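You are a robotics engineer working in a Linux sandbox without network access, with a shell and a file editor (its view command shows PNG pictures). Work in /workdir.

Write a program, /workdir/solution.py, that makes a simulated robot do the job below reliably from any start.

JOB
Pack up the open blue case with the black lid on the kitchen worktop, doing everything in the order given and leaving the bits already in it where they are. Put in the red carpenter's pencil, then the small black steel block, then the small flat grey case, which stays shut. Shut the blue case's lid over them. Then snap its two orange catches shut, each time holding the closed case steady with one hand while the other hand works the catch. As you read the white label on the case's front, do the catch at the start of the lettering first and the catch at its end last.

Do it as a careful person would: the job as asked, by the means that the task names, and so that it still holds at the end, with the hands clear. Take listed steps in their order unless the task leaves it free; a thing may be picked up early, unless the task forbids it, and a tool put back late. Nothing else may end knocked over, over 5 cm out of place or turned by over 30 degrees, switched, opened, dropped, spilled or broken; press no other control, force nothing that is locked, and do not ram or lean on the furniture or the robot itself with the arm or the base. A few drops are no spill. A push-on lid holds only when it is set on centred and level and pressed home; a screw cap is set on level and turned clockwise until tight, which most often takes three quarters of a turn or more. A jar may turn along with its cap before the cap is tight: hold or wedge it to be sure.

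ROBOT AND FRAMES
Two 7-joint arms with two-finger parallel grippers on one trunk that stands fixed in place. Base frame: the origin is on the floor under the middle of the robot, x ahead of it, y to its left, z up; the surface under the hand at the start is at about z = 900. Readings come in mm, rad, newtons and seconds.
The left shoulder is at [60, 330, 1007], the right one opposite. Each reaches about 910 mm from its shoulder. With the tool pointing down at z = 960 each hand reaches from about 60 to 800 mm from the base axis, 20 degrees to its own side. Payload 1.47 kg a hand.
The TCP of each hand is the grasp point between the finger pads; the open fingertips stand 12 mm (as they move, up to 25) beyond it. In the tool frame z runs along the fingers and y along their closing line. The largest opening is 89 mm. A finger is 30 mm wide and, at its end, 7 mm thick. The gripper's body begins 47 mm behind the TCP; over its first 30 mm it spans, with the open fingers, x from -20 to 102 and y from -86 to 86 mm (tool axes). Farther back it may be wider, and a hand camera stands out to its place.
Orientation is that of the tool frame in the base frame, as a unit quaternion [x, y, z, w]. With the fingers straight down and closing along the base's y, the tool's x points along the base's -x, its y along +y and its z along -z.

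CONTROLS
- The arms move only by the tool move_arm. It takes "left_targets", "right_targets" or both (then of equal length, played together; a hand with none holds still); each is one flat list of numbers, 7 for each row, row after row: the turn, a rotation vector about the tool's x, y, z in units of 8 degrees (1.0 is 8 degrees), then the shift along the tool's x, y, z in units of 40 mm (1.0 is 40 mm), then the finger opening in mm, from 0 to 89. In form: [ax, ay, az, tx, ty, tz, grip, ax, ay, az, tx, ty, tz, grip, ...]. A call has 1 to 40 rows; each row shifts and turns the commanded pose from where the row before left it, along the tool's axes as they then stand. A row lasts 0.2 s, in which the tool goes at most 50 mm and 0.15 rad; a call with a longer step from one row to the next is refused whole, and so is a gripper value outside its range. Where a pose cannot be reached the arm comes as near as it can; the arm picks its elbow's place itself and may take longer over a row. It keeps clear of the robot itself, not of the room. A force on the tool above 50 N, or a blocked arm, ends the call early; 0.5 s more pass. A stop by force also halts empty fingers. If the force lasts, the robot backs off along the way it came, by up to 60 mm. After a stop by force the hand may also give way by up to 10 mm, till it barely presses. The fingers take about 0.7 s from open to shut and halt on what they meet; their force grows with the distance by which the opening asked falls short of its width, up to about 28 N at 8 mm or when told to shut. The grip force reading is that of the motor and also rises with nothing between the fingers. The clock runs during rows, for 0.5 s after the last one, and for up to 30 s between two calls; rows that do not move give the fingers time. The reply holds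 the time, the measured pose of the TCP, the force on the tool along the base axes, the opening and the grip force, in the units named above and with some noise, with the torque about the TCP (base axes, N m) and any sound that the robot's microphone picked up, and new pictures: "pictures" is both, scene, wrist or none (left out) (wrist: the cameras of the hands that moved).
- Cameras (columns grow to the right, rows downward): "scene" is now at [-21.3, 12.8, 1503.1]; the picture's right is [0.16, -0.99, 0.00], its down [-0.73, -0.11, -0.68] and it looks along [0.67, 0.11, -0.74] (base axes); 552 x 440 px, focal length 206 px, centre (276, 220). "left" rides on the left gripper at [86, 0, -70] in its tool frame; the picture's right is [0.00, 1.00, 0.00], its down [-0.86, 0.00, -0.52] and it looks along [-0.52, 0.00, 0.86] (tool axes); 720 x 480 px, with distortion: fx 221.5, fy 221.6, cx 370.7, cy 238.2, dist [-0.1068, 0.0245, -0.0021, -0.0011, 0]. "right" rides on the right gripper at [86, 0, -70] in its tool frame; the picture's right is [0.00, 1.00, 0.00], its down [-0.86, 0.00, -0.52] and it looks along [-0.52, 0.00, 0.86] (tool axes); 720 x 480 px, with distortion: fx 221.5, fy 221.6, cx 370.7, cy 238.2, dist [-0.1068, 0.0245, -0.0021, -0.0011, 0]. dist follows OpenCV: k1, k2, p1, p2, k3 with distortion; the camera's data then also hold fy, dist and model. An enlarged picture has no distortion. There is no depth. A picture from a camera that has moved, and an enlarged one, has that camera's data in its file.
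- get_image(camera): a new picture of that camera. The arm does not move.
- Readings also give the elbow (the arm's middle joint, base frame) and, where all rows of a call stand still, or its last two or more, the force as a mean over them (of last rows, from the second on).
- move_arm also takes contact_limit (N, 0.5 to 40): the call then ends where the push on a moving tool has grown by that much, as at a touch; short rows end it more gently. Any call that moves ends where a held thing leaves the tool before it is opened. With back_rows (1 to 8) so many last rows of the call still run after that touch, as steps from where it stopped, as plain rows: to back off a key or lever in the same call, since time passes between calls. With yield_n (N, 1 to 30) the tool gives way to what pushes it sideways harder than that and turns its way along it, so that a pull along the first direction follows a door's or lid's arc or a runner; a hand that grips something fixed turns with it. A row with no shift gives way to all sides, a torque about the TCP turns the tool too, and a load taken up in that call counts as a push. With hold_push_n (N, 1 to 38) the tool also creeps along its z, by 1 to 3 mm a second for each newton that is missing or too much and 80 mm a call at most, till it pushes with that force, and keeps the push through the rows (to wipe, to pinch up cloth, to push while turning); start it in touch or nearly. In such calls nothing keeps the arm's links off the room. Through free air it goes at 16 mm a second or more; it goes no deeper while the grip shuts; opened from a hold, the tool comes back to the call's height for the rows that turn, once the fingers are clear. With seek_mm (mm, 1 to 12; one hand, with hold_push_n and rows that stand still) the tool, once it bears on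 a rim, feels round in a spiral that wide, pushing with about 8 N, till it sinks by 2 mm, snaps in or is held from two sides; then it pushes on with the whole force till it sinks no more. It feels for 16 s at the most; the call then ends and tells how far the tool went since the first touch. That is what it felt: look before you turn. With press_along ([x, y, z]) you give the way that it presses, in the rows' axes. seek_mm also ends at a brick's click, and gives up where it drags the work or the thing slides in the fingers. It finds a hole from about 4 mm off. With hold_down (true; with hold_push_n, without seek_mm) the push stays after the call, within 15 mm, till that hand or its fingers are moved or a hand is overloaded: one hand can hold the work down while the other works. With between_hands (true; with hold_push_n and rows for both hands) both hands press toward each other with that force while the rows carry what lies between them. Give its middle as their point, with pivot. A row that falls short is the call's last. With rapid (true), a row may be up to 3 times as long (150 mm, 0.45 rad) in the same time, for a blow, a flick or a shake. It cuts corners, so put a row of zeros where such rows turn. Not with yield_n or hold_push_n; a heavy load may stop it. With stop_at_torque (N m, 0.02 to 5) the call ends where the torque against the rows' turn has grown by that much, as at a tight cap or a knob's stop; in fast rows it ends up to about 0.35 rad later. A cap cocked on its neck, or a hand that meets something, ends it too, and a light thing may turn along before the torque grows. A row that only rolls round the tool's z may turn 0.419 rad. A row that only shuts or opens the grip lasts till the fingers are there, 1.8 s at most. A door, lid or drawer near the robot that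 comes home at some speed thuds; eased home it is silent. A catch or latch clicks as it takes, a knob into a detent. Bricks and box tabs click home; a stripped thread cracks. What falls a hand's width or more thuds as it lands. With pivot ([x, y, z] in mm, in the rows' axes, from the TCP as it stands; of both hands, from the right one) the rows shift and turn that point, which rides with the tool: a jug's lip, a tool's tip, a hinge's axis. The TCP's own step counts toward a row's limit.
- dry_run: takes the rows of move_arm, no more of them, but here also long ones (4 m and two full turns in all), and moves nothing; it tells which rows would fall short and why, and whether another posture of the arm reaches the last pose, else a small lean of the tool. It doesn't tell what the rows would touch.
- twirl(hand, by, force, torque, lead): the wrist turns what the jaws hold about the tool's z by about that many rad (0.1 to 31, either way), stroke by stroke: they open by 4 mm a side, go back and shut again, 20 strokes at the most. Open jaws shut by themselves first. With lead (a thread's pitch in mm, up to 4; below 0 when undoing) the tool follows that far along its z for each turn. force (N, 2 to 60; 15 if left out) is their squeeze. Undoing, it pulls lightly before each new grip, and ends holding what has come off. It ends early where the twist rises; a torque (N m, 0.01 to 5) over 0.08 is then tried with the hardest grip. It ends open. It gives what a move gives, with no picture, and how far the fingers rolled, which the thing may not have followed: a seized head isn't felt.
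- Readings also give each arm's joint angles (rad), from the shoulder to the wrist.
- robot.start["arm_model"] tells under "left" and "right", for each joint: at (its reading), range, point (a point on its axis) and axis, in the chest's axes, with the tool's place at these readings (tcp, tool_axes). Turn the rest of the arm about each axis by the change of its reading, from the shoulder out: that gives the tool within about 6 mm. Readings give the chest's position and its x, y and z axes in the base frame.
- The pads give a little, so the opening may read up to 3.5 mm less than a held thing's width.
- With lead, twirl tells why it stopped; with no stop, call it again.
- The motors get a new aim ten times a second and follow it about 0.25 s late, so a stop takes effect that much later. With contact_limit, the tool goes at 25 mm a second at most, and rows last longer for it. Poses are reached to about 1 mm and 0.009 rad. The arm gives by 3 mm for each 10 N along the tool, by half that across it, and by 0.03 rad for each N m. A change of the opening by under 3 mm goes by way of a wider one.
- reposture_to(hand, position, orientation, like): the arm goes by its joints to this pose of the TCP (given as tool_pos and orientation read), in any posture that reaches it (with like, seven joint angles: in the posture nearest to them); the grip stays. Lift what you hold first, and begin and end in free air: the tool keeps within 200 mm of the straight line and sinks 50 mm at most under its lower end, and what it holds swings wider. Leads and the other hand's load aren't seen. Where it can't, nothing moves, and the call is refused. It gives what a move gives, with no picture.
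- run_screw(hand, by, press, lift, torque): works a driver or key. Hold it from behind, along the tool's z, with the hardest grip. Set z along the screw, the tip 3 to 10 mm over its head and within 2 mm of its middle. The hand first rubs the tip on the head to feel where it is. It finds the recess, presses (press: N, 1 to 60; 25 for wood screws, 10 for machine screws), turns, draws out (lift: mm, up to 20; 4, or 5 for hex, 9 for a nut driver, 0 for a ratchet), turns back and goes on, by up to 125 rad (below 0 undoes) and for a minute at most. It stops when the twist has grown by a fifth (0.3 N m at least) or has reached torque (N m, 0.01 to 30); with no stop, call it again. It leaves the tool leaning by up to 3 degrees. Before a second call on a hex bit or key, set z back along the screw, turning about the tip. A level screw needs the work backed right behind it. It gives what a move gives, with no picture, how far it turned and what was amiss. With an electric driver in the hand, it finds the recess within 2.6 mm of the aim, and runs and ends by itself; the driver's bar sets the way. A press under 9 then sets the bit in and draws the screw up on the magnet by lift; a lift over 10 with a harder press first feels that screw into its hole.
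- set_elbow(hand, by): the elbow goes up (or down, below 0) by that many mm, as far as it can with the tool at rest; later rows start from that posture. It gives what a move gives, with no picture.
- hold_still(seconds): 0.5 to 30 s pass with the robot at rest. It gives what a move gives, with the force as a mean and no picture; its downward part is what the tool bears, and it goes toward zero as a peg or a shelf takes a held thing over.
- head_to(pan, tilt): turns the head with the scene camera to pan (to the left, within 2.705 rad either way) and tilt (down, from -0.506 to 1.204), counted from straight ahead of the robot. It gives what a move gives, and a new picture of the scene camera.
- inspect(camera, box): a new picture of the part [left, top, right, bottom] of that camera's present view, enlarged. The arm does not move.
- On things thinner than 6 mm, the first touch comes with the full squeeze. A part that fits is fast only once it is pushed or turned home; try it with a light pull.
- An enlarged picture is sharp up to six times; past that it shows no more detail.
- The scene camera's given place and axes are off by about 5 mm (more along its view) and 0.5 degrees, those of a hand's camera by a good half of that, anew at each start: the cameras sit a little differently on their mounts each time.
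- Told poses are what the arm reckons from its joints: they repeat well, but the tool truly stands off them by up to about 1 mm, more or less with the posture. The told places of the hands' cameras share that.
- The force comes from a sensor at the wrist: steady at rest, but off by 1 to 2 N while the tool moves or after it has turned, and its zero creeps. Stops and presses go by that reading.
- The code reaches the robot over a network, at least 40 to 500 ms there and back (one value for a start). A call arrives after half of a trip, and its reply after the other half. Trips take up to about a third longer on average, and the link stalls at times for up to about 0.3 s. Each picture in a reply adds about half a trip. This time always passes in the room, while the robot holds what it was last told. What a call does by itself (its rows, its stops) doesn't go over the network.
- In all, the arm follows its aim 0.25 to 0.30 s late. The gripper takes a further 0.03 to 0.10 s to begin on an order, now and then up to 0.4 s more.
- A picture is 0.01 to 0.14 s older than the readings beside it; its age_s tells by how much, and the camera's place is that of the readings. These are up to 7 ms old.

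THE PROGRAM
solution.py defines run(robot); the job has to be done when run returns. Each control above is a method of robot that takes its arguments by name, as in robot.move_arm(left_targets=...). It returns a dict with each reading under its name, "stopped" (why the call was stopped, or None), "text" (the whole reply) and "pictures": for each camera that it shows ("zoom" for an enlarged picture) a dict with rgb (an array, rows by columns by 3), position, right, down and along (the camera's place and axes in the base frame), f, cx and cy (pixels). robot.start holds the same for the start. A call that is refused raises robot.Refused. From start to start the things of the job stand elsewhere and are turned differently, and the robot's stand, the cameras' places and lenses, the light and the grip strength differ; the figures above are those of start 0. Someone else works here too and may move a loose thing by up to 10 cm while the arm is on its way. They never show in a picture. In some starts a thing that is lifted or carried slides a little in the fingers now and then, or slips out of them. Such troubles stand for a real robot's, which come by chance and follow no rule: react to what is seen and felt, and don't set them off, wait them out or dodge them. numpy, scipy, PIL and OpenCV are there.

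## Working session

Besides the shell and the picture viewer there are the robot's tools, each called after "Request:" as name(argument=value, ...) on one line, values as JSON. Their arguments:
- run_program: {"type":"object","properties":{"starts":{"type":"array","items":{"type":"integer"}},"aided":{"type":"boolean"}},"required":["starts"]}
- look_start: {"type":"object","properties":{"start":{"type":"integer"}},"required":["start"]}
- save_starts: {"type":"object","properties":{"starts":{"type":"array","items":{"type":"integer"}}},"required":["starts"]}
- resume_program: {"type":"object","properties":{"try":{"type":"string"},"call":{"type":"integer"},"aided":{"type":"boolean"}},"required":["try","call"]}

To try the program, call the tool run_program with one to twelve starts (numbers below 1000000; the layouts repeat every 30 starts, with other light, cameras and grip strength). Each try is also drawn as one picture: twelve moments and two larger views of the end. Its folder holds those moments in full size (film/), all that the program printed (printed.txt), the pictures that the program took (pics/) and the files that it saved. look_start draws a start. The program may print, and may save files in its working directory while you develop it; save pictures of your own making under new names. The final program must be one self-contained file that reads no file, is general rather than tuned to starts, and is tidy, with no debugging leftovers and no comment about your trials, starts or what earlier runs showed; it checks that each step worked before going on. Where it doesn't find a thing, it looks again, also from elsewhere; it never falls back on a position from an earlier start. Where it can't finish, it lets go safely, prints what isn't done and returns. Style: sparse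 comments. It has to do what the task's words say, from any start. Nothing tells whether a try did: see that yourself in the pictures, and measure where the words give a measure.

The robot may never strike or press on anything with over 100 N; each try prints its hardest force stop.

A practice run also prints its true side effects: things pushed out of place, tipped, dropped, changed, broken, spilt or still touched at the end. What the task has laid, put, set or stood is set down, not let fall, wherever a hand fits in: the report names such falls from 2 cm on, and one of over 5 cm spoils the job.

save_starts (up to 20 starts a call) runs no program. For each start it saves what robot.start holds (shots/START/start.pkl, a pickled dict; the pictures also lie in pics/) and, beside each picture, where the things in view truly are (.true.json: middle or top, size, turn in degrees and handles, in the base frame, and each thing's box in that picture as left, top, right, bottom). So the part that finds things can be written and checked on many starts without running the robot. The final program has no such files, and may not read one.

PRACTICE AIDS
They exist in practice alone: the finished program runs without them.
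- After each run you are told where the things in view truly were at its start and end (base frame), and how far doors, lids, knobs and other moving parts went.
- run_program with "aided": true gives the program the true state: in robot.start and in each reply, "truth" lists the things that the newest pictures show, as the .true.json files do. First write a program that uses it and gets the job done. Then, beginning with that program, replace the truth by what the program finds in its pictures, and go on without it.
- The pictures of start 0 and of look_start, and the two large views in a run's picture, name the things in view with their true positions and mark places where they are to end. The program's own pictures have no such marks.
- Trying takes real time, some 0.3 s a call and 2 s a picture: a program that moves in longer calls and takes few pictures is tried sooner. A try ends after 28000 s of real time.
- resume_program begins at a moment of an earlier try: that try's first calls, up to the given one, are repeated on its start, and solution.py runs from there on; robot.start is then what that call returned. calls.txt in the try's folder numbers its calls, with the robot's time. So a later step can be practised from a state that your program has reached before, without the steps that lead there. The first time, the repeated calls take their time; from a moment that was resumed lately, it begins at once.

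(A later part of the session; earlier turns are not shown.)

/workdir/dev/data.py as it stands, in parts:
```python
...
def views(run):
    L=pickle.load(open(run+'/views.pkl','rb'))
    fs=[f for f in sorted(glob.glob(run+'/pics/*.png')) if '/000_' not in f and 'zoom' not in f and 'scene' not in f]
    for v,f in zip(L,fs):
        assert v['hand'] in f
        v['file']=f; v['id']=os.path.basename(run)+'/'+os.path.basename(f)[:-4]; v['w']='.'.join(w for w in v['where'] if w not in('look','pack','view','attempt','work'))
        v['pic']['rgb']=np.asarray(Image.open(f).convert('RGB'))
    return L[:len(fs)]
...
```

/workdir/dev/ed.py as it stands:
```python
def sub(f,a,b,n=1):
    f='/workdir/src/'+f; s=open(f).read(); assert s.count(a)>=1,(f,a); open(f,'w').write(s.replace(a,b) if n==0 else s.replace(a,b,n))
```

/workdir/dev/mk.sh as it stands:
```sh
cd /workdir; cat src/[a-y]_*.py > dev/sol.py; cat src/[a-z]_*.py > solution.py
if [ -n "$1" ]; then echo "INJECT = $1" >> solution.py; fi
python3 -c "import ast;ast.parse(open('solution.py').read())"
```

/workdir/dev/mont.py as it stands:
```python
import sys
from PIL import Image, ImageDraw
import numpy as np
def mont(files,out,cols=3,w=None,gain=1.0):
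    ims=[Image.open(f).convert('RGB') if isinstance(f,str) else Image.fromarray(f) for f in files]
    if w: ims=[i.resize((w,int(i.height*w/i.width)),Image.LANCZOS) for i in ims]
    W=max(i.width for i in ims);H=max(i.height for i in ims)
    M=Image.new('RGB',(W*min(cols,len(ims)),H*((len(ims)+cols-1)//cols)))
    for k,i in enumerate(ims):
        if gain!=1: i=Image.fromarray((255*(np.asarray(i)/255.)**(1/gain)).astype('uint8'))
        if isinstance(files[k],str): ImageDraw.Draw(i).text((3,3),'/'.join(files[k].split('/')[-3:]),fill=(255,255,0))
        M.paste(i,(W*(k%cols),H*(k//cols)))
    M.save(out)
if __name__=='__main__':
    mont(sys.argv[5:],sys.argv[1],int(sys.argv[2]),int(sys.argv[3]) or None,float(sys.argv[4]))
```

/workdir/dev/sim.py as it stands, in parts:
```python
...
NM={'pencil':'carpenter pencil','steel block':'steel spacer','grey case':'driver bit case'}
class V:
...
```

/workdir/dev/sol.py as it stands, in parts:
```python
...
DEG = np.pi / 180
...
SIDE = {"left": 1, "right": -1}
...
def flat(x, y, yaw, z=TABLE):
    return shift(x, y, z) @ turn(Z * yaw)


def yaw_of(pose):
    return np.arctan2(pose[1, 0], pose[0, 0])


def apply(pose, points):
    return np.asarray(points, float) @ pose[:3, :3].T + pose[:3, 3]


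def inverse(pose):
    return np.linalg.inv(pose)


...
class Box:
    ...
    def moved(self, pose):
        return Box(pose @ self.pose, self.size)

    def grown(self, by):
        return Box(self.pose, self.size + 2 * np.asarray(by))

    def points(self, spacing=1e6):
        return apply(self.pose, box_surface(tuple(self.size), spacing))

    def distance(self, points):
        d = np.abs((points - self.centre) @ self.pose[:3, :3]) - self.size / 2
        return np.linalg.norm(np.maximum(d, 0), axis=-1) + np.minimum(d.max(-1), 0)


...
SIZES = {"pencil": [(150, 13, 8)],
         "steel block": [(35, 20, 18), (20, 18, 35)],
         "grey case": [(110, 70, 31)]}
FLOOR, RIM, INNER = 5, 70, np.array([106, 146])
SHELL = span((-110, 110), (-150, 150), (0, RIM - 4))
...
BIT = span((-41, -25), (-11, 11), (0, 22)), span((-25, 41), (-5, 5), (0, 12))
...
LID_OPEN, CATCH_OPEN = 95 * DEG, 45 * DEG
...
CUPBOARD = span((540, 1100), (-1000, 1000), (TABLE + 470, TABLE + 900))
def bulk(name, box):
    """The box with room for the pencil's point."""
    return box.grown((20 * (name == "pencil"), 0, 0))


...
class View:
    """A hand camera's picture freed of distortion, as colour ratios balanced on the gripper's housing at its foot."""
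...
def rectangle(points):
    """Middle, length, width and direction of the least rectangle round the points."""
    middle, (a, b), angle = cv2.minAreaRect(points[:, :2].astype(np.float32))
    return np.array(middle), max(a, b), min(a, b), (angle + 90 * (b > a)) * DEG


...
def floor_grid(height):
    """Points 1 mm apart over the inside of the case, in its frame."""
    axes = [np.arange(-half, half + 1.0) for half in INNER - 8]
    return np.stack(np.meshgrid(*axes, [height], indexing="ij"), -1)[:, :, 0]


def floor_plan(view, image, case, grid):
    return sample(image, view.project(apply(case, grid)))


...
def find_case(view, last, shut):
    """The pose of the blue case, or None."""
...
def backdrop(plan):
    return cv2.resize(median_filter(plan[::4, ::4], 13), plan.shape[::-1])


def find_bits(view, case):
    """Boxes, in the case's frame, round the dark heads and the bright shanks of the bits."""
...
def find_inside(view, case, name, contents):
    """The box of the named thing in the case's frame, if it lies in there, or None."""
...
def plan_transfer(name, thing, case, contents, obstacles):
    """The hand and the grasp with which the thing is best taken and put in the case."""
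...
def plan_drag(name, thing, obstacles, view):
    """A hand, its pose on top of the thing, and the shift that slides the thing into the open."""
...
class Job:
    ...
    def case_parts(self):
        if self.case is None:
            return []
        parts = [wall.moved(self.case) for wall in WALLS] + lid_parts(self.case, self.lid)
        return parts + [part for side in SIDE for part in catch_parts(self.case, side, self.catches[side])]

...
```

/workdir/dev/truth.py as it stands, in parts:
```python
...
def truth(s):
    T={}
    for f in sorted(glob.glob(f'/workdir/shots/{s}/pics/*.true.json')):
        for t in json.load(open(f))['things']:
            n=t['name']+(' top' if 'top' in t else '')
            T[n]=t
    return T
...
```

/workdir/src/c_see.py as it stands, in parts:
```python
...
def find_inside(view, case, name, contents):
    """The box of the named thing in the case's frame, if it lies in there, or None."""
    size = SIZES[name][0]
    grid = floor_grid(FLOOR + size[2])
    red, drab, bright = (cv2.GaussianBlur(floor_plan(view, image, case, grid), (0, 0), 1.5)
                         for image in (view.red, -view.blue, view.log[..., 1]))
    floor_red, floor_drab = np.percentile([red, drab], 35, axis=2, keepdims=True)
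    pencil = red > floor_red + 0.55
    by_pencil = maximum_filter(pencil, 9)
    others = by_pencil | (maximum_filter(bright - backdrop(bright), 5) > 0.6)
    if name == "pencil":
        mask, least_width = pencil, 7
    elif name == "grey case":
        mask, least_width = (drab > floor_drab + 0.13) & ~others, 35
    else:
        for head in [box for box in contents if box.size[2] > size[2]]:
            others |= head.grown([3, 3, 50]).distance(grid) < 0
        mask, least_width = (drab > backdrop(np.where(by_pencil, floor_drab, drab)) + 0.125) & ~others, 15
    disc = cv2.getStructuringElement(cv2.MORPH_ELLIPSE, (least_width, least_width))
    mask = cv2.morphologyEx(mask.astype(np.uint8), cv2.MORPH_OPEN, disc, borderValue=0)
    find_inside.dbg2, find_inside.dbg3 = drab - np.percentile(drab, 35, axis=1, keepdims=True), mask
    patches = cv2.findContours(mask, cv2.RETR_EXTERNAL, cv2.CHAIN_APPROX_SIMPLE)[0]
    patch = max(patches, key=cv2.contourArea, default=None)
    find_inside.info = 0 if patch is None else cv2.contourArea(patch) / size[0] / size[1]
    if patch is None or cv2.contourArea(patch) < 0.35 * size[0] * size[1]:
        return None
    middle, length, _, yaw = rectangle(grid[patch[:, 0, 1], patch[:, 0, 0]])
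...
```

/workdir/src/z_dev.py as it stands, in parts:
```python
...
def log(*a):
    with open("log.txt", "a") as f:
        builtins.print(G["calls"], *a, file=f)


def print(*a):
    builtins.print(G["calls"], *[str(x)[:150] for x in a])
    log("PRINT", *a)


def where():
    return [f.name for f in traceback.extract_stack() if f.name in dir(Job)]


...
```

Request:
run_program(starts=[305,312,306,307,314,315], aided=true)

```text
start 305: the program ran to its end; ended at 211 s after 58 calls; force stops 0; side effects: none; picture: runs/022_start305/film.png
truly, at the start (base frame, mm): carpenter pencil middle [403.0, 272.0, 904.0], turned 164.0 degrees; boring bit case top [472.0, 0.0, 905.0], turned -90.0 degrees; steel spacer middle [444.0, -371.0, 909.0], turned -19.0 degrees; driver bit case middle [482.0, -270.0, 911.0], turned -90.0 degrees; boring bit case lid middle [594.0, 0.0, 1085.0], turned to 95.0 degrees (shut 0.0, open 105.0); boring bit case middle [472.0, 0.0, 935.0], turned -90.0 degrees; left case catch middle [340.0, 96.0, 966.0], turned to 45.0 degrees (shut 0.0, open 80.0); right case catch middle [340.0, -96.0, 966.0], turned to 45.0 degrees (shut 0.0, open 80.0); boring bit middle [417.0, 59.0, 916.0], turned -86.0 degrees; boring bit middle [416.0, -61.0, 916.0], turned -92.0 degrees; driver bit case catch middle [445.0, -270.0, 928.0], turned to -0.0 degrees (shut 0.0, open 80.0); boring bit middle [472.0, 59.0, 916.0], turned -88.0 degrees
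truly, at the end (base frame, mm): carpenter pencil middle [443.0, 3.0, 909.0], turned 90.0 degrees; boring bit case top [472.0, 0.0, 905.0], turned -90.0 degrees; steel spacer middle [487.0, -164.0, 909.0], turned -5.0 degrees; driver bit case middle [482.0, -272.0, 911.0], turned -90.0 degrees; boring bit case lid middle [594.0, 0.0, 1085.0], turned to 95.1 degrees (shut 0.0, open 105.0); boring bit case middle [472.0, 0.0, 935.0], turned -90.0 degrees; left case catch middle [340.0, 96.0, 966.0], turned to 45.0 degrees (shut 0.0, open 80.0); right case catch middle [340.0, -96.0, 966.0], turned to 45.0 degrees (shut 0.0, open 80.0); driver bit case catch middle [445.0, -272.0, 928.0], turned to -0.0 degrees (shut 0.0, open 80.0); driver bit case lid middle [482.0, -272.0, 929.0], turned to -0.0 degrees (shut 0.0, open 105.0); screw clamp middle [649.0, 288.0, 1471.0], turned -90.0 degrees; boring bit middle [416.0, -61.0, 916.0], turned -92.0 degrees; boring bit middle [472.0, -60.0, 916.0], turned -92.0 degrees; clamp pad middle [678.0, 288.0, 1455.0], slid to 0.1 (shut -12.0, open 8.0); boring bit middle [528.0, -62.0, 916.0], turned -91.0 degrees; boring bit middle [417.0, 59.0, 916.0], turned -86.0 degrees
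truly, parts that move: boring bit case lid turns from 0 (shut) to 105 (open) degrees: 95 at the start, 95 to 95.1 on the way, 95.1 at the end; left case catch turns from 0 (shut) to 80 (open) degrees: 45 at the start, 45 to 45 on the way, 45 at the end; right case catch turns from 0 (shut) to 80 (open) degrees: 45 at the start, 45 to 45 on the way, 45 at the end; driver bit case catch turns from 0 (shut) to 80 (open) degrees: -0 at the start, -0 to -0 on the way, -0 at the end; driver bit case lid turns from 0 (shut) to 105 (open) degrees: -0 at the start, -0 to -0 on the way, -0 at the end; clamp pad slides from -12 (shut) to 8 (open) mm: 0.1 at the start, 0.1 to 0.1 on the way, 0.1 at the end
38 the right hand was stopped: INJECTED
46 no hand can get at the steel block
47 no hand can get at the steel block
48 no hand can get at the steel block
49 no hand can get at the steel block
50 no hand can get at the steel block
51 no hand can get at the steel block
52 no hand can get at the steel block
53 no hand can get at the steel block
54 no hand can get at the steel block
55 no hand can get at the steel block
56 no hand can get at the steel block
57 Not done: put in the steel block, put in the grey case, shut the lid, snap the left catch, snap the right catch

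start 312: the program ran to its end; ended at 457 s after 179 calls; force stops 0; side effects: none; picture: runs/022_start312/film.png
truly, at the start (base frame, mm): carpenter pencil middle [536.0, 337.0, 904.0], turned 148.0 degrees; boring bit case top [498.0, 50.0, 905.0], turned -90.0 degrees; steel spacer middle [472.0, -287.0, 909.0], turned -121.0 degrees; driver bit case middle [481.0, -179.0, 911.0], turned 61.0 degrees; boring bit case lid middle [620.0, 50.0, 1085.0], turned to 95.0 degrees (shut 0.0, open 105.0); boring bit case middle [498.0, 50.0, 935.0], turned -90.0 degrees; left case catch middle [366.0, 146.0, 966.0], turned to 45.0 degrees (shut 0.0, open 80.0); right case catch middle [366.0, -46.0, 966.0], turned to 45.0 degrees (shut 0.0, open 80.0); boring bit middle [442.0, -11.0, 916.0], turned -92.0 degrees; driver bit case lid middle [481.0, -179.0, 929.0], turned to -0.0 degrees (shut 0.0, open 105.0); boring bit middle [443.0, 109.0, 916.0], turned -86.0 degrees
truly, at the end (base frame, mm): carpenter pencil middle [461.0, 53.0, 909.0], turned 85.0 degrees; boring bit case top [498.0, 50.0, 905.0], turned -90.0 degrees; steel spacer middle [480.0, 41.0, 918.0], turned -84.0 degrees; driver bit case middle [481.0, -179.0, 911.0], turned 61.0 degrees; boring bit case lid middle [621.0, 50.0, 1085.0], turned to 95.1 degrees (shut 0.0, open 105.0); boring bit case middle [498.0, 50.0, 935.0], turned -90.0 degrees; left case catch middle [366.0, 146.0, 966.0], turned to 45.0 degrees (shut 0.0, open 80.0); right case catch middle [366.0, -46.0, 966.0], turned to 45.0 degrees (shut 0.0, open 80.0); driver bit case catch middle [514.0, -197.0, 928.0], turned to -0.0 degrees (shut 0.0, open 80.0); driver bit case lid middle [481.0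, -179.0, 929.0], turned to -0.0 degrees (shut 0.0, open 105.0); boring bit middle [439.0, 109.0, 915.0], turned -86.0 degrees; screw clamp middle [699.0, 338.0, 1471.0], turned -90.0 degrees; boring bit middle [498.0, 109.0, 916.0], turned -88.0 degrees; boring bit middle [553.0, 109.0, 916.0], turned -91.0 degrees
truly, parts that move: boring bit case lid turns from 0 (shut) to 105 (open) degrees: 95 at the start, 95 to 95.1 on the way, 95.1 at the end; left case catch turns from 0 (shut) to 80 (open) degrees: 45 at the start, 45 to 45 on the way, 45 at the end; right case catch turns from 0 (shut) to 80 (open) degrees: 45 at the start, 45 to 45 on the way, 45 at the end; driver bit case lid turns from 0 (shut) to 105 (open) degrees: -0 at the start, -0 to -0 on the way, -0 at the end; driver bit case catch turns from 0 (shut) to 80 (open) degrees: -0 at the start, -0 to -0 on the way, -0 at the end
38 the right hand was stopped: INJECTED
177 the steel block was not found
178 Not done: put in the steel block, put in the grey case, shut the lid, snap the left catch, snap the right catch

start 306: the program ran to its end; ended at 296 s after 138 calls; force stops 0; side effects: none; picture: runs/022_start306/film.png
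truly, at the start (base frame, mm): carpenter pencil middle [458.0, 292.0, 904.0], turned -115.0 degrees; boring bit case top [536.0, -91.0, 905.0], turned -89.0 degrees; steel spacer middle [319.0, -182.0, 909.0], turned -156.0 degrees; driver bit case middle [550.0, -374.0, 911.0], turned -90.0 degrees; boring bit case lid middle [658.0, -90.0, 1085.0], turned to 95.0 degrees (shut 0.0, open 105.0); boring bit case middle [536.0, -91.0, 935.0], turned -89.0 degrees; left case catch middle [403.0, 4.0, 966.0], turned to 45.0 degrees (shut 0.0, open 80.0); right case catch middle [405.0, -188.0, 966.0], turned to 45.0 degrees (shut 0.0, open 80.0); screw clamp middle [599.0, 338.0, 1471.0], turned -90.0 degrees; work glove middle [643.0, -198.0, 1463.0]; clamp arm middle [591.0, 338.0, 1499.0], slid to 0.0 (shut -31.0, open 55.0); clamp pad middle [628.0, 338.0, 1455.0], slid to 0.1 (shut -12.0, open 8.0)
truly, at the end (base frame, mm): boring bit case lid middle [536.0, -91.0, 977.0], turned to -0.0 degrees (shut 0.0, open 105.0); boring bit case middle [537.0, -91.0, 935.0], turned -89.0 degrees; left case catch middle [422.0, 4.0, 973.0], turned to -0.0 degrees (shut 0.0, open 80.0); right case catch middle [424.0, -188.0, 973.0], turned to 0.1 degrees (shut 0.0, open 80.0); screw clamp middle [599.0, 338.0, 1471.0], turned -90.0 degrees; clamp pad middle [628.0, 338.0, 1455.0], slid to 0.1 (shut -12.0, open 8.0); clamp arm middle [591.0, 338.0, 1499.0], slid to 0.0 (shut -31.0, open 55.0)
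truly, parts that move: boring bit case lid turns from 0 (shut) to 105 (open) degrees: 95 at the start, -0 to 95.1 on the way, -0 at the end; left case catch turns from 0 (shut) to 80 (open) degrees: 45 at the start, 0 to 45.2 on the way, -0 at the end; right case catch turns from 0 (shut) to 80 (open) degrees: 45 at the start, 0.1 to 45.3 on the way, 0.1 at the end; clamp arm slides from -31 (shut) to 55 (open) mm: 0 at the start, 0 to 0 on the way, 0 at the end; clamp pad slides from -12 (shut) to 8 (open) mm: 0.1 at the start, 0.1 to 0.1 on the way, 0.1 at the end; driver bit case catch turns from 0 (shut) to 80 (open) degrees: -0 at the start, -0 to -0 on the way, -0 at the end; driver bit case lid turns from 0 (shut) to 105 (open) degrees: -0 at the start, -0 to -0 on the way, -0 at the end; dishwasher start button slides from 0 (shut) to 4 (open) mm: -0 at the start, -0 to -0 on the way, -0 at the end
39 the right hand was stopped: INJECTED
137 The case is packed and latched.

start 307: the program ran to its end; ended at 312 s after 137 calls; force stops 0; side effects: none; picture: runs/022_start307/film.png
truly, at the start (base frame, mm): carpenter pencil middle [570.0, 364.0, 904.0], turned -28.0 degrees; boring bit case top [491.0, 50.0, 905.0], turned -90.0 degrees; steel spacer middle [435.0, -152.0, 909.0], turned -1.0 degrees; driver bit case middle [499.0, -328.0, 911.0], turned -77.0 degrees; boring bit case lid middle [613.0, 50.0, 1085.0], turned to 95.0 degrees (shut 0.0, open 105.0); boring bit case middle [491.0, 50.0, 935.0], turned -90.0 degrees; left case catch middle [359.0, 146.0, 966.0], turned to 45.0 degrees (shut 0.0, open 80.0); right case catch middle [359.0, -46.0, 966.0], turned to 45.0 degrees (shut 0.0, open 80.0); boring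 bit middle [435.0, -11.0, 916.0], turned -92.0 degrees; boring bit middle [436.0, 109.0, 916.0], turned -86.0 degrees; boring bit middle [491.0, -10.0, 916.0], turned -92.0 degrees
truly, at the end (base frame, mm): boring bit case lid middle [491.0, 50.0, 977.0], turned to -0.0 degrees (shut 0.0, open 105.0); boring bit case middle [492.0, 50.0, 935.0], turned -90.0 degrees; left case catch middle [378.0, 146.0, 973.0], turned to -0.0 degrees (shut 0.0, open 80.0); right case catch middle [378.0, -46.0, 973.0], turned to 0.1 degrees (shut 0.0, open 80.0); screw clamp middle [699.0, 338.0, 1471.0], turned -90.0 degrees
truly, parts that move: boring bit case lid turns from 0 (shut) to 105 (open) degrees: 95 at the start, -0 to 95.1 on the way, -0 at the end; left case catch turns from 0 (shut) to 80 (open) degrees: 45 at the start, 0 to 45.2 on the way, -0 at the end; right case catch turns from 0 (shut) to 80 (open) degrees: 45 at the start, 0.1 to 45.2 on the way, 0.1 at the end; driver bit case catch turns from 0 (shut) to 80 (open) degrees: -0 at the start, -0 to -0 on the way, -0 at the end; driver bit case lid turns from 0 (shut) to 105 (open) degrees: -0 at the start, -0 to -0 on the way, -0 at the end
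54 the right hand was stopped: INJECTED
136 The case is packed and latched.

start 314: the program ran to its end; ended at 312 s after 144 calls; force stops 0; side effects: none; picture: runs/022_start314/film.png
truly, at the start (base frame, mm): carpenter pencil middle [662.0, 259.0, 904.0], turned -176.0 degrees; boring bit case top [540.0, 12.0, 905.0], turned -90.0 degrees; steel spacer middle [470.0, -204.0, 909.0], turned -32.0 degrees; driver bit case middle [563.0, -325.0, 911.0], turned -80.0 degrees; boring bit case lid middle [662.0, 12.0, 1085.0], turned to 95.0 degrees (shut 0.0, open 105.0); boring bit case middle [540.0, 12.0, 935.0], turned -90.0 degrees; left case catch middle [408.0, 108.0, 966.0], turned to 45.0 degrees (shut 0.0, open 80.0); right case catch middle [408.0, -84.0, 966.0], turned to 45.0 degrees (shut 0.0, open 80.0); screw clamp middle [599.0, 338.0, 1471.0], turned -90.0 degrees; work glove middle [643.0, -199.0, 1463.0]; clamp arm middle [591.0, 338.0, 1499.0], slid to 0.0 (shut -31.0, open 55.0); boring bit middle [485.0, 71.0, 916.0], turned -86.0 degrees
truly, at the end (base frame, mm): boring bit case lid middle [540.0, 12.0, 977.0], turned to -0.0 degrees (shut 0.0, open 105.0); boring bit case middle [541.0, 12.0, 935.0], turned -90.0 degrees; left case catch middle [427.0, 108.0, 973.0], turned to -0.0 degrees (shut 0.0, open 80.0); right case catch middle [427.0, -84.0, 973.0], turned to 0.0 degrees (shut 0.0, open 80.0); screw clamp middle [599.0, 338.0, 1471.0], turned -90.0 degrees; clamp pad middle [629.0, 338.0, 1455.0], slid to 0.1 (shut -12.0, open 8.0); clamp arm middle [591.0, 338.0, 1499.0], slid to 0.0 (shut -31.0, open 55.0)
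truly, parts that move: boring bit case lid turns from 0 (shut) to 105 (open) degrees: 95 at the start, -0 to 95.1 on the way, -0 at the end; left case catch turns from 0 (shut) to 80 (open) degrees: 45 at the start, 0 to 45.2 on the way, -0 at the end; right case catch turns from 0 (shut) to 80 (open) degrees: 45 at the start, 0 to 45.3 on the way, 0 at the end; clamp arm slides from -31 (shut) to 55 (open) mm: 0 at the start, 0 to 0 on the way, 0 at the end; driver bit case catch turns from 0 (shut) to 80 (open) degrees: -0 at the start, -0 to -0 on the way, -0 at the end; driver bit case lid turns from 0 (shut) to 105 (open) degrees: -0 at the start, -0 to -0 on the way, -0 at the end; dishwasher start button slides from 0 (shut) to 4 (open) mm: -0 at the start, -0 to -0 on the way, -0 at the end; clamp pad slides from -12 (shut) to 8 (open) mm: 0.1 at the start, 0.1 to 0.1 on the way, 0.1 at the end
46 the right hand was stopped: INJECTED
143 The case is packed and latched.

start 315: the program ran to its end; ended at 375 s after 172 calls; force stops 0; side effects: none; picture: runs/022_start315/film.png
truly, at the start (base frame, mm): carpenter pencil middle [565.0, 170.0, 904.0], turned -106.0 degrees; boring bit case top [407.0, 0.0, 905.0], turned -90.0 degrees; steel spacer middle [495.0, -222.0, 909.0], turned 38.0 degrees; driver bit case middle [385.0, -292.0, 911.0], turned 67.0 degrees; boring bit case lid middle [529.0, 0.0, 1085.0], turned to 95.0 degrees (shut 0.0, open 105.0); boring bit case middle [407.0, 0.0, 935.0], turned -90.0 degrees; left case catch middle [275.0, 96.0, 966.0], turned to 45.0 degrees (shut 0.0, open 80.0); right case catch middle [275.0, -96.0, 966.0], turned to 45.0 degrees (shut 0.0, open 80.0); screw clamp middle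 [599.0, 288.0, 1471.0], turned -90.0 degrees; boring bit middle [352.0, 59.0, 916.0], turned -86.0 degrees; boring bit middle [351.0, -61.0, 916.0], turned -92.0 degrees; boring bit middle [407.0, 59.0, 916.0], turned -88.0 degrees; boring bit middle [407.0, -60.0, 916.0], turned -92.0 degrees; driver bit case lid middle [385.0, -292.0, 929.0], turned to -0.0 degrees (shut 0.0, open 105.0); boring bit middle [462.0, 59.0, 916.0], turned -91.0 degrees; boring bit middle [463.0, -62.0, 916.0], turned -91.0 degrees
truly, at the end (base frame, mm): boring bit case lid middle [407.0, 0.0, 977.0], turned to -0.0 degrees (shut 0.0, open 105.0); boring bit case middle [408.0, 0.0, 935.0], turned -90.0 degrees; left case catch middle [294.0, 96.0, 973.0], turned to -0.0 degrees (shut 0.0, open 80.0); right case catch middle [294.0, -96.0, 973.0], turned to 0.1 degrees (shut 0.0, open 80.0); screw clamp middle [599.0, 288.0, 1471.0], turned -90.0 degrees
truly, parts that move: boring bit case lid turns from 0 (shut) to 105 (open) degrees: 95 at the start, -0 to 95.1 on the way, -0 at the end; left case catch turns from 0 (shut) to 80 (open) degrees: 45 at the start, 0 to 45.2 on the way, -0 at the end; right case catch turns from 0 (shut) to 80 (open) degrees: 45 at the start, 0.1 to 45.3 on the way, 0.1 at the end; driver bit case lid turns from 0 (shut) to 105 (open) degrees: -0 at the start, -0 to -0 on the way, -0 at the end; driver bit case catch turns from 0 (shut) to 80 (open) degrees: -0 at the start, -0 to -0 on the way, -0 at the end; dishwasher start button slides from 0 (shut) to 4 (open) mm: -0 at the start, -0 to -0 on the way, -0 at the end
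47 the right hand was stopped: INJECTED
60 the fingers missed the steel block
73 the right hand was stopped: stopped in row 7 (right hand): the held thing left the tool; the commanded pose is now the measured one
171 The case is packed and latched.
```

```bash
cd /workdir; cp dev/good_020.py solution.py; grep -v ' move ' runs/022_start305/log.txt | sed -n 1,60p | cut -c1-200 | tail -n 32 | head -n 16; echo; grep -v ' move ' runs/022_start312/log.txt | grep -E 'inside|bits' | cut -c1-200; cat dev/show.py
```

```text
46 plan steel block [ 488.2 -163.6  909. ] -5 None
47 look approach.draw_out.look_at right case True m1.00 s0.86 lid 95 [ 0.7  0.1 -0. ] | ste [1.1 0.4 0.7] | gre [ 0.7  0.8 -0.3] 1.2s
47 PRINT no hand can get at the steel block
47 plan steel block [ 488.1 -163.7  909. ] -4 None
48 look approach.draw_out.look_at right case True m1.00 s0.86 lid 95 [ 0.7  0.1 -0. ] | ste [0.7 0.4 1.1] | gre [ 0.8  1.  -0.3] 1.5s
48 PRINT no hand can get at the steel block
48 plan steel block [ 487.8 -163.7  909. ] -4 None
49 look approach.draw_out.look_at right case True m1.00 s0.86 lid 95 [ 0.7  0.1 -0. ] | ste [1.3 0.3 0.8] | gre [ 0.8  0.8 -0.1] 1.2s
49 PRINT no hand can get at the steel block
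49 plan steel block [ 488.4 -163.8  909. ] -4 None
50 look approach.draw_out.look_at right case True m1.00 s0.86 lid 95 [ 0.7  0.1 -0. ] | ste [1.  0.5 0.5] | gre [ 0.9  0.6 -0.4] 1.3s
50 PRINT no hand can get at the steel block
50 plan steel block [ 488.  -163.6  909. ] -5 None
51 look approach.draw_out.look_at right case True m1.00 s0.86 lid 95 [ 0.7  0.1 -0. ] | ste [1.  0.4 1.3] | gre [ 0.8  0.8 -0.2] 1.4s
51 PRINT no hand can get at the steel block
51 plan steel block [ 488.1 -163.7  909. ] -4 None

9 bits (-2, -93, 90) (53, -97, 90) (51, 24, 90) (-1, 25, 93) (-57, -94, 90) (-54, 26, 93)
28 look seen_inside.look_down.arrive left case True m1.00 s0.91 lid 95 [ 1.5 -2.   0.3] | gre [-3.9 -5.4  1.1] 0.9s
28 inside pencil 1.11 [-30.5  -7.5   9. ]
46 look search.seen_inside.look_down.arrive right case True m1.00 s0.91 lid 95 [1.2 0.  0.1] | gre [ 0.4 -2.   0.6] 3.4s
47 inside steel block 0 None
47 bits (54, -97, 90) (52, 24, 90) (6, -94, 93) (-56, -94, 90) (0, 23, 93) (-55, 23, 93) (-22, -19, -96)
47 inside steel block 0 None
80 look search.seen_inside.look_down.arrive left case True m1.00 s0.92 lid 95 [ 1.7 -1.8  0.5] | gre [-3.5 -5.5  0.9] 2.3s
81 inside steel block 0 None
81 bits (53, -97, 90) (52, 24, 90) (6, -93, 93) (-56, -93, 90) (0, 24, 93) (-54, 24, 93) (-22, -17, -96)
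81 inside steel block 0 None
113 look search.seen_inside.look_down.arrive right case True m1.00 s0.91 lid 95 [ 1.2 -0.1  0.1] | gre [-0.  -2.2  0.8] 2.8s
114 inside steel block 0 None
114 bits (54, -96, 90) (52, 24, 90) (6, -93, 93) (-57, -95, 90) (0, 23, 93) (-55, 23, 93) (-22, -18, -96)
114 inside steel block 0 None
147 look search.seen_inside.look_down.arrive left case True m1.00 s0.92 lid 95 [ 2.4 -1.8  0.4] | gre [-3.4 -5.5  1. ] 2.2s
148 inside steel block 0 None
148 bits (53, -97, 90) (51, 25, 90) (5, -92, 93) (-57, -94, 90) (0, 24, 93) (-55, 24, 93) (-23, -17, -93)
148 inside steel block 0 None
import sys,os
from data import *
fs=[pick('../runs/'+a.split(':')[0],int(c)) for a in sys.argv[3:] for c in a.split(':')[1].split(',')]
os.system(f"python3 mont.py m.png {sys.argv[1]} {sys.argv[2]} 0.8 "+' '.join(fs))
```

```bash
cd /workdir/dev; export OMP_NUM_THREADS=1; cat > h7.py <<'E'
from data import *
import sys
run='../runs/'+sys.argv[1]; ims=[]
for v in views(run):
    T=v['tool']; w=View(v['pic'],T[:3,:3]@np.median(v['offsets'] or [np.zeros(3)],0))
    if 'survey.look_down' in v['w']: b0=find_bits(w,find_case(w,v['case'],False))
    if 'seen_inside' in v['w'] and len(ims)<3:
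        P=np.dstack([floor_plan(w,w.log[...,k],v['case'],floor_grid(23)) for k in range(3)])
        rgb=np.exp(P); rgb=(255*np.clip(rgb/np.percentile(rgb,99),0,1)**.6).astype(np.uint8)[...,::-1]
        find_inside(w,v['case'],'steel block',b0)
        im=np.dstack([np.clip(find_inside.dbg2*400+80,0,255).astype(np.uint8)]*3); im[find_inside.dbg3>0,0]=0
        ims.append(np.hstack([rgb[::-1,::-1],im[::-1,::-1]]))
cv2.imwrite('m.png',cv2.resize(np.vstack(ims),None,fx=1.8,fy=1.8))
E
python3 h7.py 022_start312
```

```text
(no output)
```

View /workdir/dev/m.png

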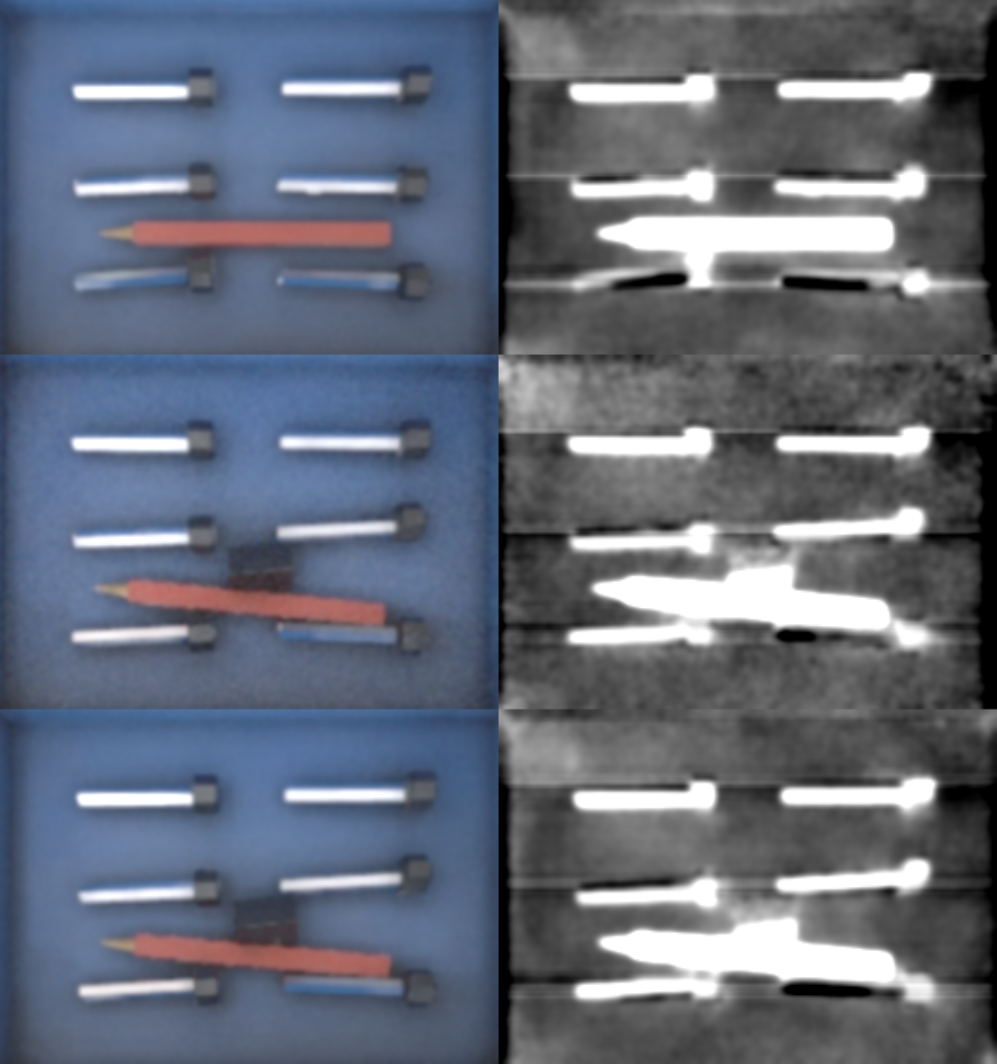

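```bash
cd /workdir/dev; export OMP_NUM_THREADS=1; python3 h3.py '0[12]*' >/dev/null 2>&1; cat > h6.py <<'E'
from data import *
D=pickle.load(open('/tmp/floors.pkl','rb'))
for d in D:
    P=d['P']; bl=lambda a:cv2.GaussianBlur(np.ascontiguousarray(a),(0,0),1.5)
    d['im']=im=bl(P[...,0]-P[...,2])
    d['red']=bl(P[...,0]-P[...,1]); d['red']-=np.percentile(d['red'],35,axis=1,keepdims=True)
    d['g']=bl(P[...,1]); d['g']-=backdrop(d['g'])
    d['b']=bl(P[...,2]); d['b']-=backdrop(d['b'])
    d['o']=o=(maximum_filter(d['red'],9)>.55)|(maximum_filter(d['g'],5)>.6)
    fl=np.percentile(im,35,axis=1,keepdims=True)
    d['im']=im-backdrop(np.where(maximum_filter(d['red'],9)>.55,fl,im))
    for k in('b0','b1'):
        d['h'+k]=np.all([Box(*b).grown([3,3,50]).distance(d['grid'])>0 for b in d[k][:12:2]],0)
def f(d,k,th,ch,td,disc):
    m=((d['im']>th)|(d[ch]<-td))&~d['o']&d['h'+k]
    m=cv2.morphologyEx(m.astype(np.uint8),cv2.MORPH_OPEN,cv2.getStructuringElement(cv2.MORPH_ELLIPSE,(disc,disc)),borderValue=0)
    p=max(cv2.findContours(m,cv2.RETR_EXTERNAL,cv2.CHAIN_APPROX_SIMPLE)[0],key=cv2.contourArea,default=None)
    if p is None: return 0,99,0
    mid,L,_,_=rectangle(d['grid'][p[:,0,1],p[:,0,0]])
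    return cv2.contourArea(p)/700,0 if d['c'] is None else np.linalg.norm(mid-d['c'][:2]),L
np.set_printoptions(precision=2)
print(len(D),sum(d['c'] is not None for d in D))
for th,ch,td,disc in itertools.product((0.125,0.135),'gb',(0.2,0.25,0.3,0.35,0.4,0.5,9),(15,)):
    F=[max(f(d,k,th,ch,td,disc)[0] for k in('b0','b1')) for d in D if d['c'] is None]
    T=[]
    for d in D:
        if d['c'] is not None:
            r=f(d,'b0',th,ch,td,disc)
            if r[0]<.35: r=f(d,'b1',th,ch,td,disc)
            T.append(r)
    T=np.array(T)
    print(th,ch,td,'false',np.sort(F)[-3:],'true',np.sort(T[:,0])[:8],'err',np.sort(T[:,1])[-4:].round(),'L',np.sort(T[:,2])[-3:].round())
E
python3 h6.py
```

```text
116 76
0.125 g 0.2 false [0.23 0.27 0.47] true [0.37 0.44 0.46 0.48 0.49 0.68 0.76 0.82] err [31. 31. 32. 33.] L [51. 53. 55.]
0.125 g 0.25 false [0.21 0.23 0.43] true [0.4  0.4  0.42 0.43 0.68 0.71 0.78 0.79] err [32. 32. 32. 33.] L [50. 53. 54.]
0.125 g 0.3 false [0.21 0.21 0.23] true [0.36 0.38 0.6  0.64 0.68 0.69 0.77 0.77] err [ 7.  8. 33. 33.] L [48. 49. 50.]
0.125 g 0.35 false [0.21 0.21 0.23] true [0.23 0.43 0.64 0.68 0.74 0.76 0.76 0.8 ] err [ 7.  7. 10. 11.] L [46. 49. 49.]
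0.125 g 0.4 false [0.21 0.21 0.23] true [0.   0.38 0.52 0.56 0.56 0.64 0.68 0.75] err [ 6.  6. 11. 99.] L [46. 48. 49.]
0.125 g 0.5 false [0.21 0.21 0.23] true [0.   0.34 0.44 0.44 0.52 0.52 0.53 0.53] err [ 9.  9. 11. 99.] L [46. 46. 48.]
0.125 g 9 false [0.21 0.21 0.23] true [0.   0.   0.   0.   0.52 0.52 0.52 0.53] err [99. 99. 99. 99.] L [46. 46. 46.]
0.125 b 0.2 false [0.25 0.29 0.53] true [0.38 0.4  0.41 0.65 0.68 0.74 0.78 0.79] err [ 8. 32. 33. 33.] L [51. 53. 55.]
0.125 b 0.25 false [0.21 0.23 0.46] true [0.37 0.38 0.6  0.68 0.69 0.78 0.79 0.82] err [ 7.  9. 33. 33.] L [50. 52. 52.]
0.125 b 0.3 false [0.21 0.23 0.23] true [0.37 0.43 0.6  0.63 0.68 0.77 0.78 0.78] err [ 7.  8. 10. 12.] L [48. 49. 50.]
0.125 b 0.35 false [0.21 0.21 0.23] true [0.   0.35 0.4  0.5  0.58 0.64 0.68 0.74] err [ 9. 10. 12. 99.] L [47. 47. 48.]
0.125 b 0.4 false [0.21 0.21 0.23] true [0.   0.   0.   0.37 0.56 0.64 0.68 0.7 ] err [11. 99. 99. 99.] L [46. 46. 48.]
0.125 b 0.5 false [0.21 0.21 0.23] true [0.   0.   0.   0.33 0.52 0.52 0.53 0.53] err [11. 99. 99. 99.] L [46. 46. 48.]
0.125 b 9 false [0.21 0.21 0.23] true [0.   0.   0.   0.   0.52 0.52 0.52 0.53] err [99. 99. 99. 99.] L [46. 46. 46.]
0.135 g 0.2 false [0.21 0.27 0.34] true [0.37 0.42 0.45 0.47 0.48 0.61 0.65 0.76] err [31. 31. 32. 33.] L [51. 53. 59.]
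0.135 g 0.25 false [0.   0.   0.21] true [0.38 0.4  0.41 0.43 0.45 0.65 0.71 0.78] err [32. 32. 32. 33.] L [50. 53. 54.]
0.135 g 0.3 false [0 0 0] true [0.36 0.38 0.45 0.6  0.65 0.68 0.74 0.75] err [ 7.  7. 33. 33.] L [48. 48. 50.]
0.135 g 0.35 false [0 0 0] true [0.23 0.4  0.45 0.51 0.65 0.72 0.74 0.75] err [ 6.  7. 10. 10.] L [46. 48. 50.]
0.135 g 0.4 false [0 0 0] true [0.   0.37 0.45 0.5  0.55 0.55 0.65 0.74] err [ 6.  7. 11. 99.] L [46. 48. 50.]
0.135 g 0.5 false [0 0 0] true [0.   0.34 0.41 0.43 0.45 0.49 0.5  0.5 ] err [ 9. 10. 11. 99.] L [46. 47. 48.]
0.135 g 9 false [0 0 0] true [0.   0.   0.   0.   0.45 0.49 0.5  0.5 ] err [99. 99. 99. 99.] L [46. 46. 46.]
0.135 b 0.2 false [0.23 0.25 0.52] true [0.38 0.38 0.41 0.59 0.65 0.65 0.7  0.78] err [ 8. 32. 33. 33.] L [50. 53. 55.]
0.135 b 0.25 false [0.   0.   0.27] true [0.36 0.38 0.57 0.6  0.65 0.67 0.78 0.79] err [ 7.  9. 33. 33.] L [50. 52. 52.]
0.135 b 0.3 false [0.   0.   0.23] true [0.37 0.43 0.45 0.52 0.59 0.65 0.76 0.77] err [ 7.  9. 10. 12.] L [48. 48. 50.]
0.135 b 0.35 false [0 0 0] true [0.   0.35 0.39 0.45 0.48 0.56 0.65 0.72] err [10. 10. 12. 99.] L [47. 48. 48.]
0.135 b 0.4 false [0 0 0] true [0.   0.   0.   0.36 0.45 0.51 0.55 0.65] err [10. 99. 99. 99.] L [46. 47. 48.]
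0.135 b 0.5 false [0 0 0] true [0.   0.   0.   0.3  0.45 0.49 0.5  0.5 ] err [11. 99. 99. 99.] L [46. 46. 48.]
0.135 b 9 false [0 0 0] true [0.   0.   0.   0.   0.45 0.49 0.5  0.5 ] err [99. 99. 99. 99.] L [46. 46. 46.]
```

```bash
cd /workdir/dev; export OMP_NUM_THREADS=1; nproc; PYTHONPATH=. python3 - <<'E'
from ed import sub
sub('c_see.py','''    others = by_pencil | (maximum_filter(bright - backdrop(bright), 5) > 0.6)
''','''    bright -= backdrop(bright)
    others = by_pencil | (maximum_filter(bright, 5) > 0.6)
''')
sub('c_see.py','''        mask, least_width = (drab > backdrop(np.where(by_pencil, floor_drab, drab)) + 0.125) & ~others, 15
''','''        floor_drab = backdrop(np.where(by_pencil, floor_drab, drab))
        mask, least_width = ((drab > floor_drab + 0.13) | (bright < -0.35)) & ~others, 15
''')
E
cd ..; sh dev/mk.sh; cp dev/good_020.py solution.py; cd dev; cat sim.py; cat truth.py | head -30
```

```text
1
"""Kinematic walk-through of the job with true positions: tests planning and routes only."""
import sys,time,pickle,traceback
import sol
from sol import *
from truth import truth
np.set_printoptions(precision=0,suppress=True,linewidth=200)
NM={'pencil':'carpenter pencil','steel block':'steel spacer','grey case':'driver bit case'}
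class V:
    shows_case=True
    def cover(s,b): return np.ones((5,5),bool)
    def project(s,p): return np.ones((len(p),2))
class R:
    class Refused(Exception): pass
class FakeRig(Rig):
    def __init__(s,st):
        r=R(); r.start=st; Rig.__init__(s,r); s.P={h:Rig.pose(s,h) for h in SIDE}; s.now={'stopped':None}; s.w=0; s.minc=(999,); s.minr=(999,); s.minh=(999,)
    def pose(s,h): return s.P[h]
    def gap(s,h): return int(max(s.opening[h],s.w if s.job.transfer and s.job.transfer[1]==h else 0))
    def play(s,h,steps,**o):
        w='.'.join(f.name for f in traceback.extract_stack() if f.name in dir(Job) and f.name not in('attempt','go','pack'))
        stop=o.get('contact_limit')==3 and 'take' not in w
        if stop: steps=steps[:-6 if 'put' in w else -3]
        for st in steps:
            s.P[h]=s.P[h]@st
            if 'travel' in w:
                s.minc=min(s.minc,(round(clearance(h,s.P[h],s.gap(h),s.job.obstacles(),s.job.held[h])),w))
            s.minr=min(s.minr,(round(float(spare_reach(h,s.P[h]))),w))
            oh=other(h); s.minh=min(s.minh,(round(clearance(h,s.P[h],s.gap(h),[b.moved(s.P[oh]) for b in gripper(s.gap(oh))+[span((-50,50),(-50,50),(-300,-160)),span((70,115),(-15,15),(-110,-60))]])),w))
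        s.now={'stopped':stop}; return not stop
    def view(s,h): return V()
def sim(s,things=None,dc=None):
    Tr=truth(s);t=Tr['boring bit case'];C=flat(*t['centre'][:2],(t['yaw']+90)*DEG)
    if dc is not None: C=C@dc
    th={n:Box(flat(*Tr[k]['centre'][:2],Tr[k]['yaw']*DEG,900+SIZES[n][0][2]/2)@shift(-10*(n=='pencil'),-3*(n=='grey case'),0),np.add(SIZES[n][0],[0,6*(n=='grey case'),0])) for n,k in NM.items()}
    if things: th=things(th,C)
    st=pickle.load(open(f'/workdir/shots/{s}/start.pkl','rb'))
    class J(Job):
        def __init__(j,r):
            r.start=st; Job.__init__(j,r); j.rig=FakeRig(st); j.rig.job=j; j.case=C; j.loose=th; sim.job=j
        def note_case(j,v): return True
        def look(j,h):
            j.loose={n:b.moved(np.eye(4)) for n,b in j.loose.items()}; j.last_place={n:b.centre for n,b in j.loose.items()}; return V()
        def take(j,n,h,g): j.rig.w=g.width; print(n[:3],h[0],*g.info,end='; '); Job.take(j,n,h,g)
        def put(j,n,h,g): j.box=Job.put(j,n,h,g); return j.box
    def drag(n,*a):
        r=plan_drag(n,*a); print('DRAG',n,r[0],r[2],end='; '); sim.job.loose[n]=sim.job.loose[n].moved(shift(*r[2])); return r
    def rt(*a):
        t0=time.time(); r=route(*a)
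        if time.time()-t0>2: print(f'route{len(r)} {time.time()-t0:.0f}s',end='; ')
        return r
    ca=iter([1,0,1,0])
    sol.Job=J; sol.plan_drag=drag; sol.route=rt; sol.catch_angle=lambda *a:next(ca)*.78
    sol.find_inside=lambda *a:sim.job.box
    sol.find_bits=lambda *a:[p.moved(flat(u,v,np.pi/2,FLOOR)) for u in(-55,0,55) for v in(-60,60) for p in BIT]
    sol.print=lambda *a:print('' if 'is packed' in str(a[0]) else '!!'+str(a[0]),end=' ')
    t0=time.time(); print(s,end=' '); run(R()); r=sim.job.rig
    print('clr',*r.minc,'reach',*r.minr,'hands',*r.minh,f'{time.time()-t0:.0f}s',flush=True)
if __name__=='__main__':
    for s in map(int,sys.argv[1:]) if sys.argv[1:] else range(30): sim(s)
import json,glob
def truth(s):
    T={}
    for f in sorted(glob.glob(f'/workdir/shots/{s}/pics/*.true.json')):
        for t in json.load(open(f))['things']:
            n=t['name']+(' top' if 'top' in t else '')
            T[n]=t
    return T
if __name__=='__main__':
  import pickle
  for s in range(30):
    T=truth(s)
    st=pickle.load(open(f'/workdir/shots/{s}/start.pkl','rb'))
    print('==',s, st['left_tool_pos'], st['right_tool_pos'], st['chest position'], st['head pan, tilt'])
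    for n,t in sorted(T.items()):
        print('   ',n,{k:v for k,v in t.items() if k in('centre','top','size','yaw','now','pivot')})
```

```bash
cd /workdir/dev; export OMP_NUM_THREADS=1; cat > cover.py <<'E'
"""Can a thing that fell close beside the case be got at?"""
import sys,time
import sol
from sim import *
name=sys.argv[1]; N=int(sys.argv[2]); rng=np.random.default_rng(int(sys.argv[3]) if sys.argv[3:] else 0)
bits=[p.moved(flat(u,v,np.pi/2,FLOOR)) for u in(-55,0,55) for v in(-60,60) for p in BIT]
res={'grasp':0,'drag':0,'none':0}; t0=time.time()
while sum(res.values())<N:
    s=rng.integers(30); Tr=truth(s);t=Tr['boring bit case'];C=flat(*t['centre'][:2],(t['yaw']+90)*DEG)
    th={n:Box(flat(*Tr[k]['centre'][:2],Tr[k]['yaw']*DEG,900+SIZES[n][0][2]/2),np.add(SIZES[n][0],[0,6*(n=='grey case'),0])) for n,k in NM.items()}
    order=list(SIZES); rest=[bulk(n,th[n]) for n in order[order.index(name)+1:]]
    size=th[name].size if rng.random()<.8 else SIZES[name][-1]
    p=th[name].centre+(C[:3,3]-th[name].centre)*rng.uniform(0,.8)+rng.normal(0,30,3)
    b=Box(flat(*p[:2],rng.uniform(0,np.pi) if rng.random()<.5 else yaw_of(C)+rng.integers(2)*np.pi/2+rng.normal(0,.08),900+size[2]/2),size)
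    d=min(o.distance(bulk(name,b).points(4)).min() for o in rest+[SHELL.moved(C)])
    if not 0<d<15: continue
    j=Job.__new__(Job); j.case,j.lid,j.catches=C,LID_OPEN,dict.fromkeys(SIDE,CATCH_OPEN)
    obs=[CUPBOARD]+j.case_parts()+rest
    cont=bits+([] if name=='pencil' else [Box(flat(-28,0,np.pi/2,9),(190,13,8))])+([Box(flat(28,-30,np.pi/2,14),(35,20,18))] if name=='grey case' else [])
    h,g=plan_transfer(name,b,C,cont,obs); k='grasp'
    if g is None:
        try: plan_drag(name,b,obs,V()); k='drag'
        except Failed: k='none'; print(s,'none',apply(inverse(C),b.centre),round((yaw_of(b.pose)-yaw_of(C))/DEG),'gap',round(d,1),'grey',[round(o.distance(b.points(4)).min()) for o in rest],flush=True)
    res[k]+=1
print(res,round(time.time()-t0))
E
python3 cover.py 'steel block' 80
```

```text
3 none [ -28. -163.    9.] -3 gap 2.3 grey [47]
17 none [ -77. -164.    9.] 7 gap 1.8 grey [74]
25 none [  30. -165.    9.] 0 gap 4.6 grey [48]
9 none [-133. -118.    9.] 106 gap 8.5 grey [119]
13 none [ 108. -168.    9.] 90 gap 0.2 grey [142]
11 none [  85. -170.    9.] 5 gap 3.6 grey [4]
4 none [ -62. -160.    9.] -1 gap 0.0 grey [53]
16 none [-112. -163.    9.] -5 gap 3.3 grey [124]
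2 none [-127. -100.   18.] 86 gap 7.4 grey [114]
23 none [ 118. -168.   18.] 39 gap 9.8 grey [96]
12 none [  16. -165.    9.] -2 gap 0.1 grey [0]
6 none [-132.  -39.    9.] 157 gap 2.2 grey [198]
2 none [-134.  -98.    9.] 33 gap 4.1 grey [121]
20 none [ -35. -162.    9.] 5 gap 0.8 grey [51]
22 none [-142. -108.    9.] 126 gap 13.7 grey [216]
9 none [-130. -109.   18.] 90 gap 11.3 grey [132]
26 none [-122. -145.   18.] 87 gap 2.9 grey [87]
6 none [-129.  -65.   18.] 93 gap 9.2 grey [181]
9 none [-126. -125.    9.] 86 gap 5.1 grey [108]
{'grasp': 28, 'drag': 33, 'none': 19} 304
```

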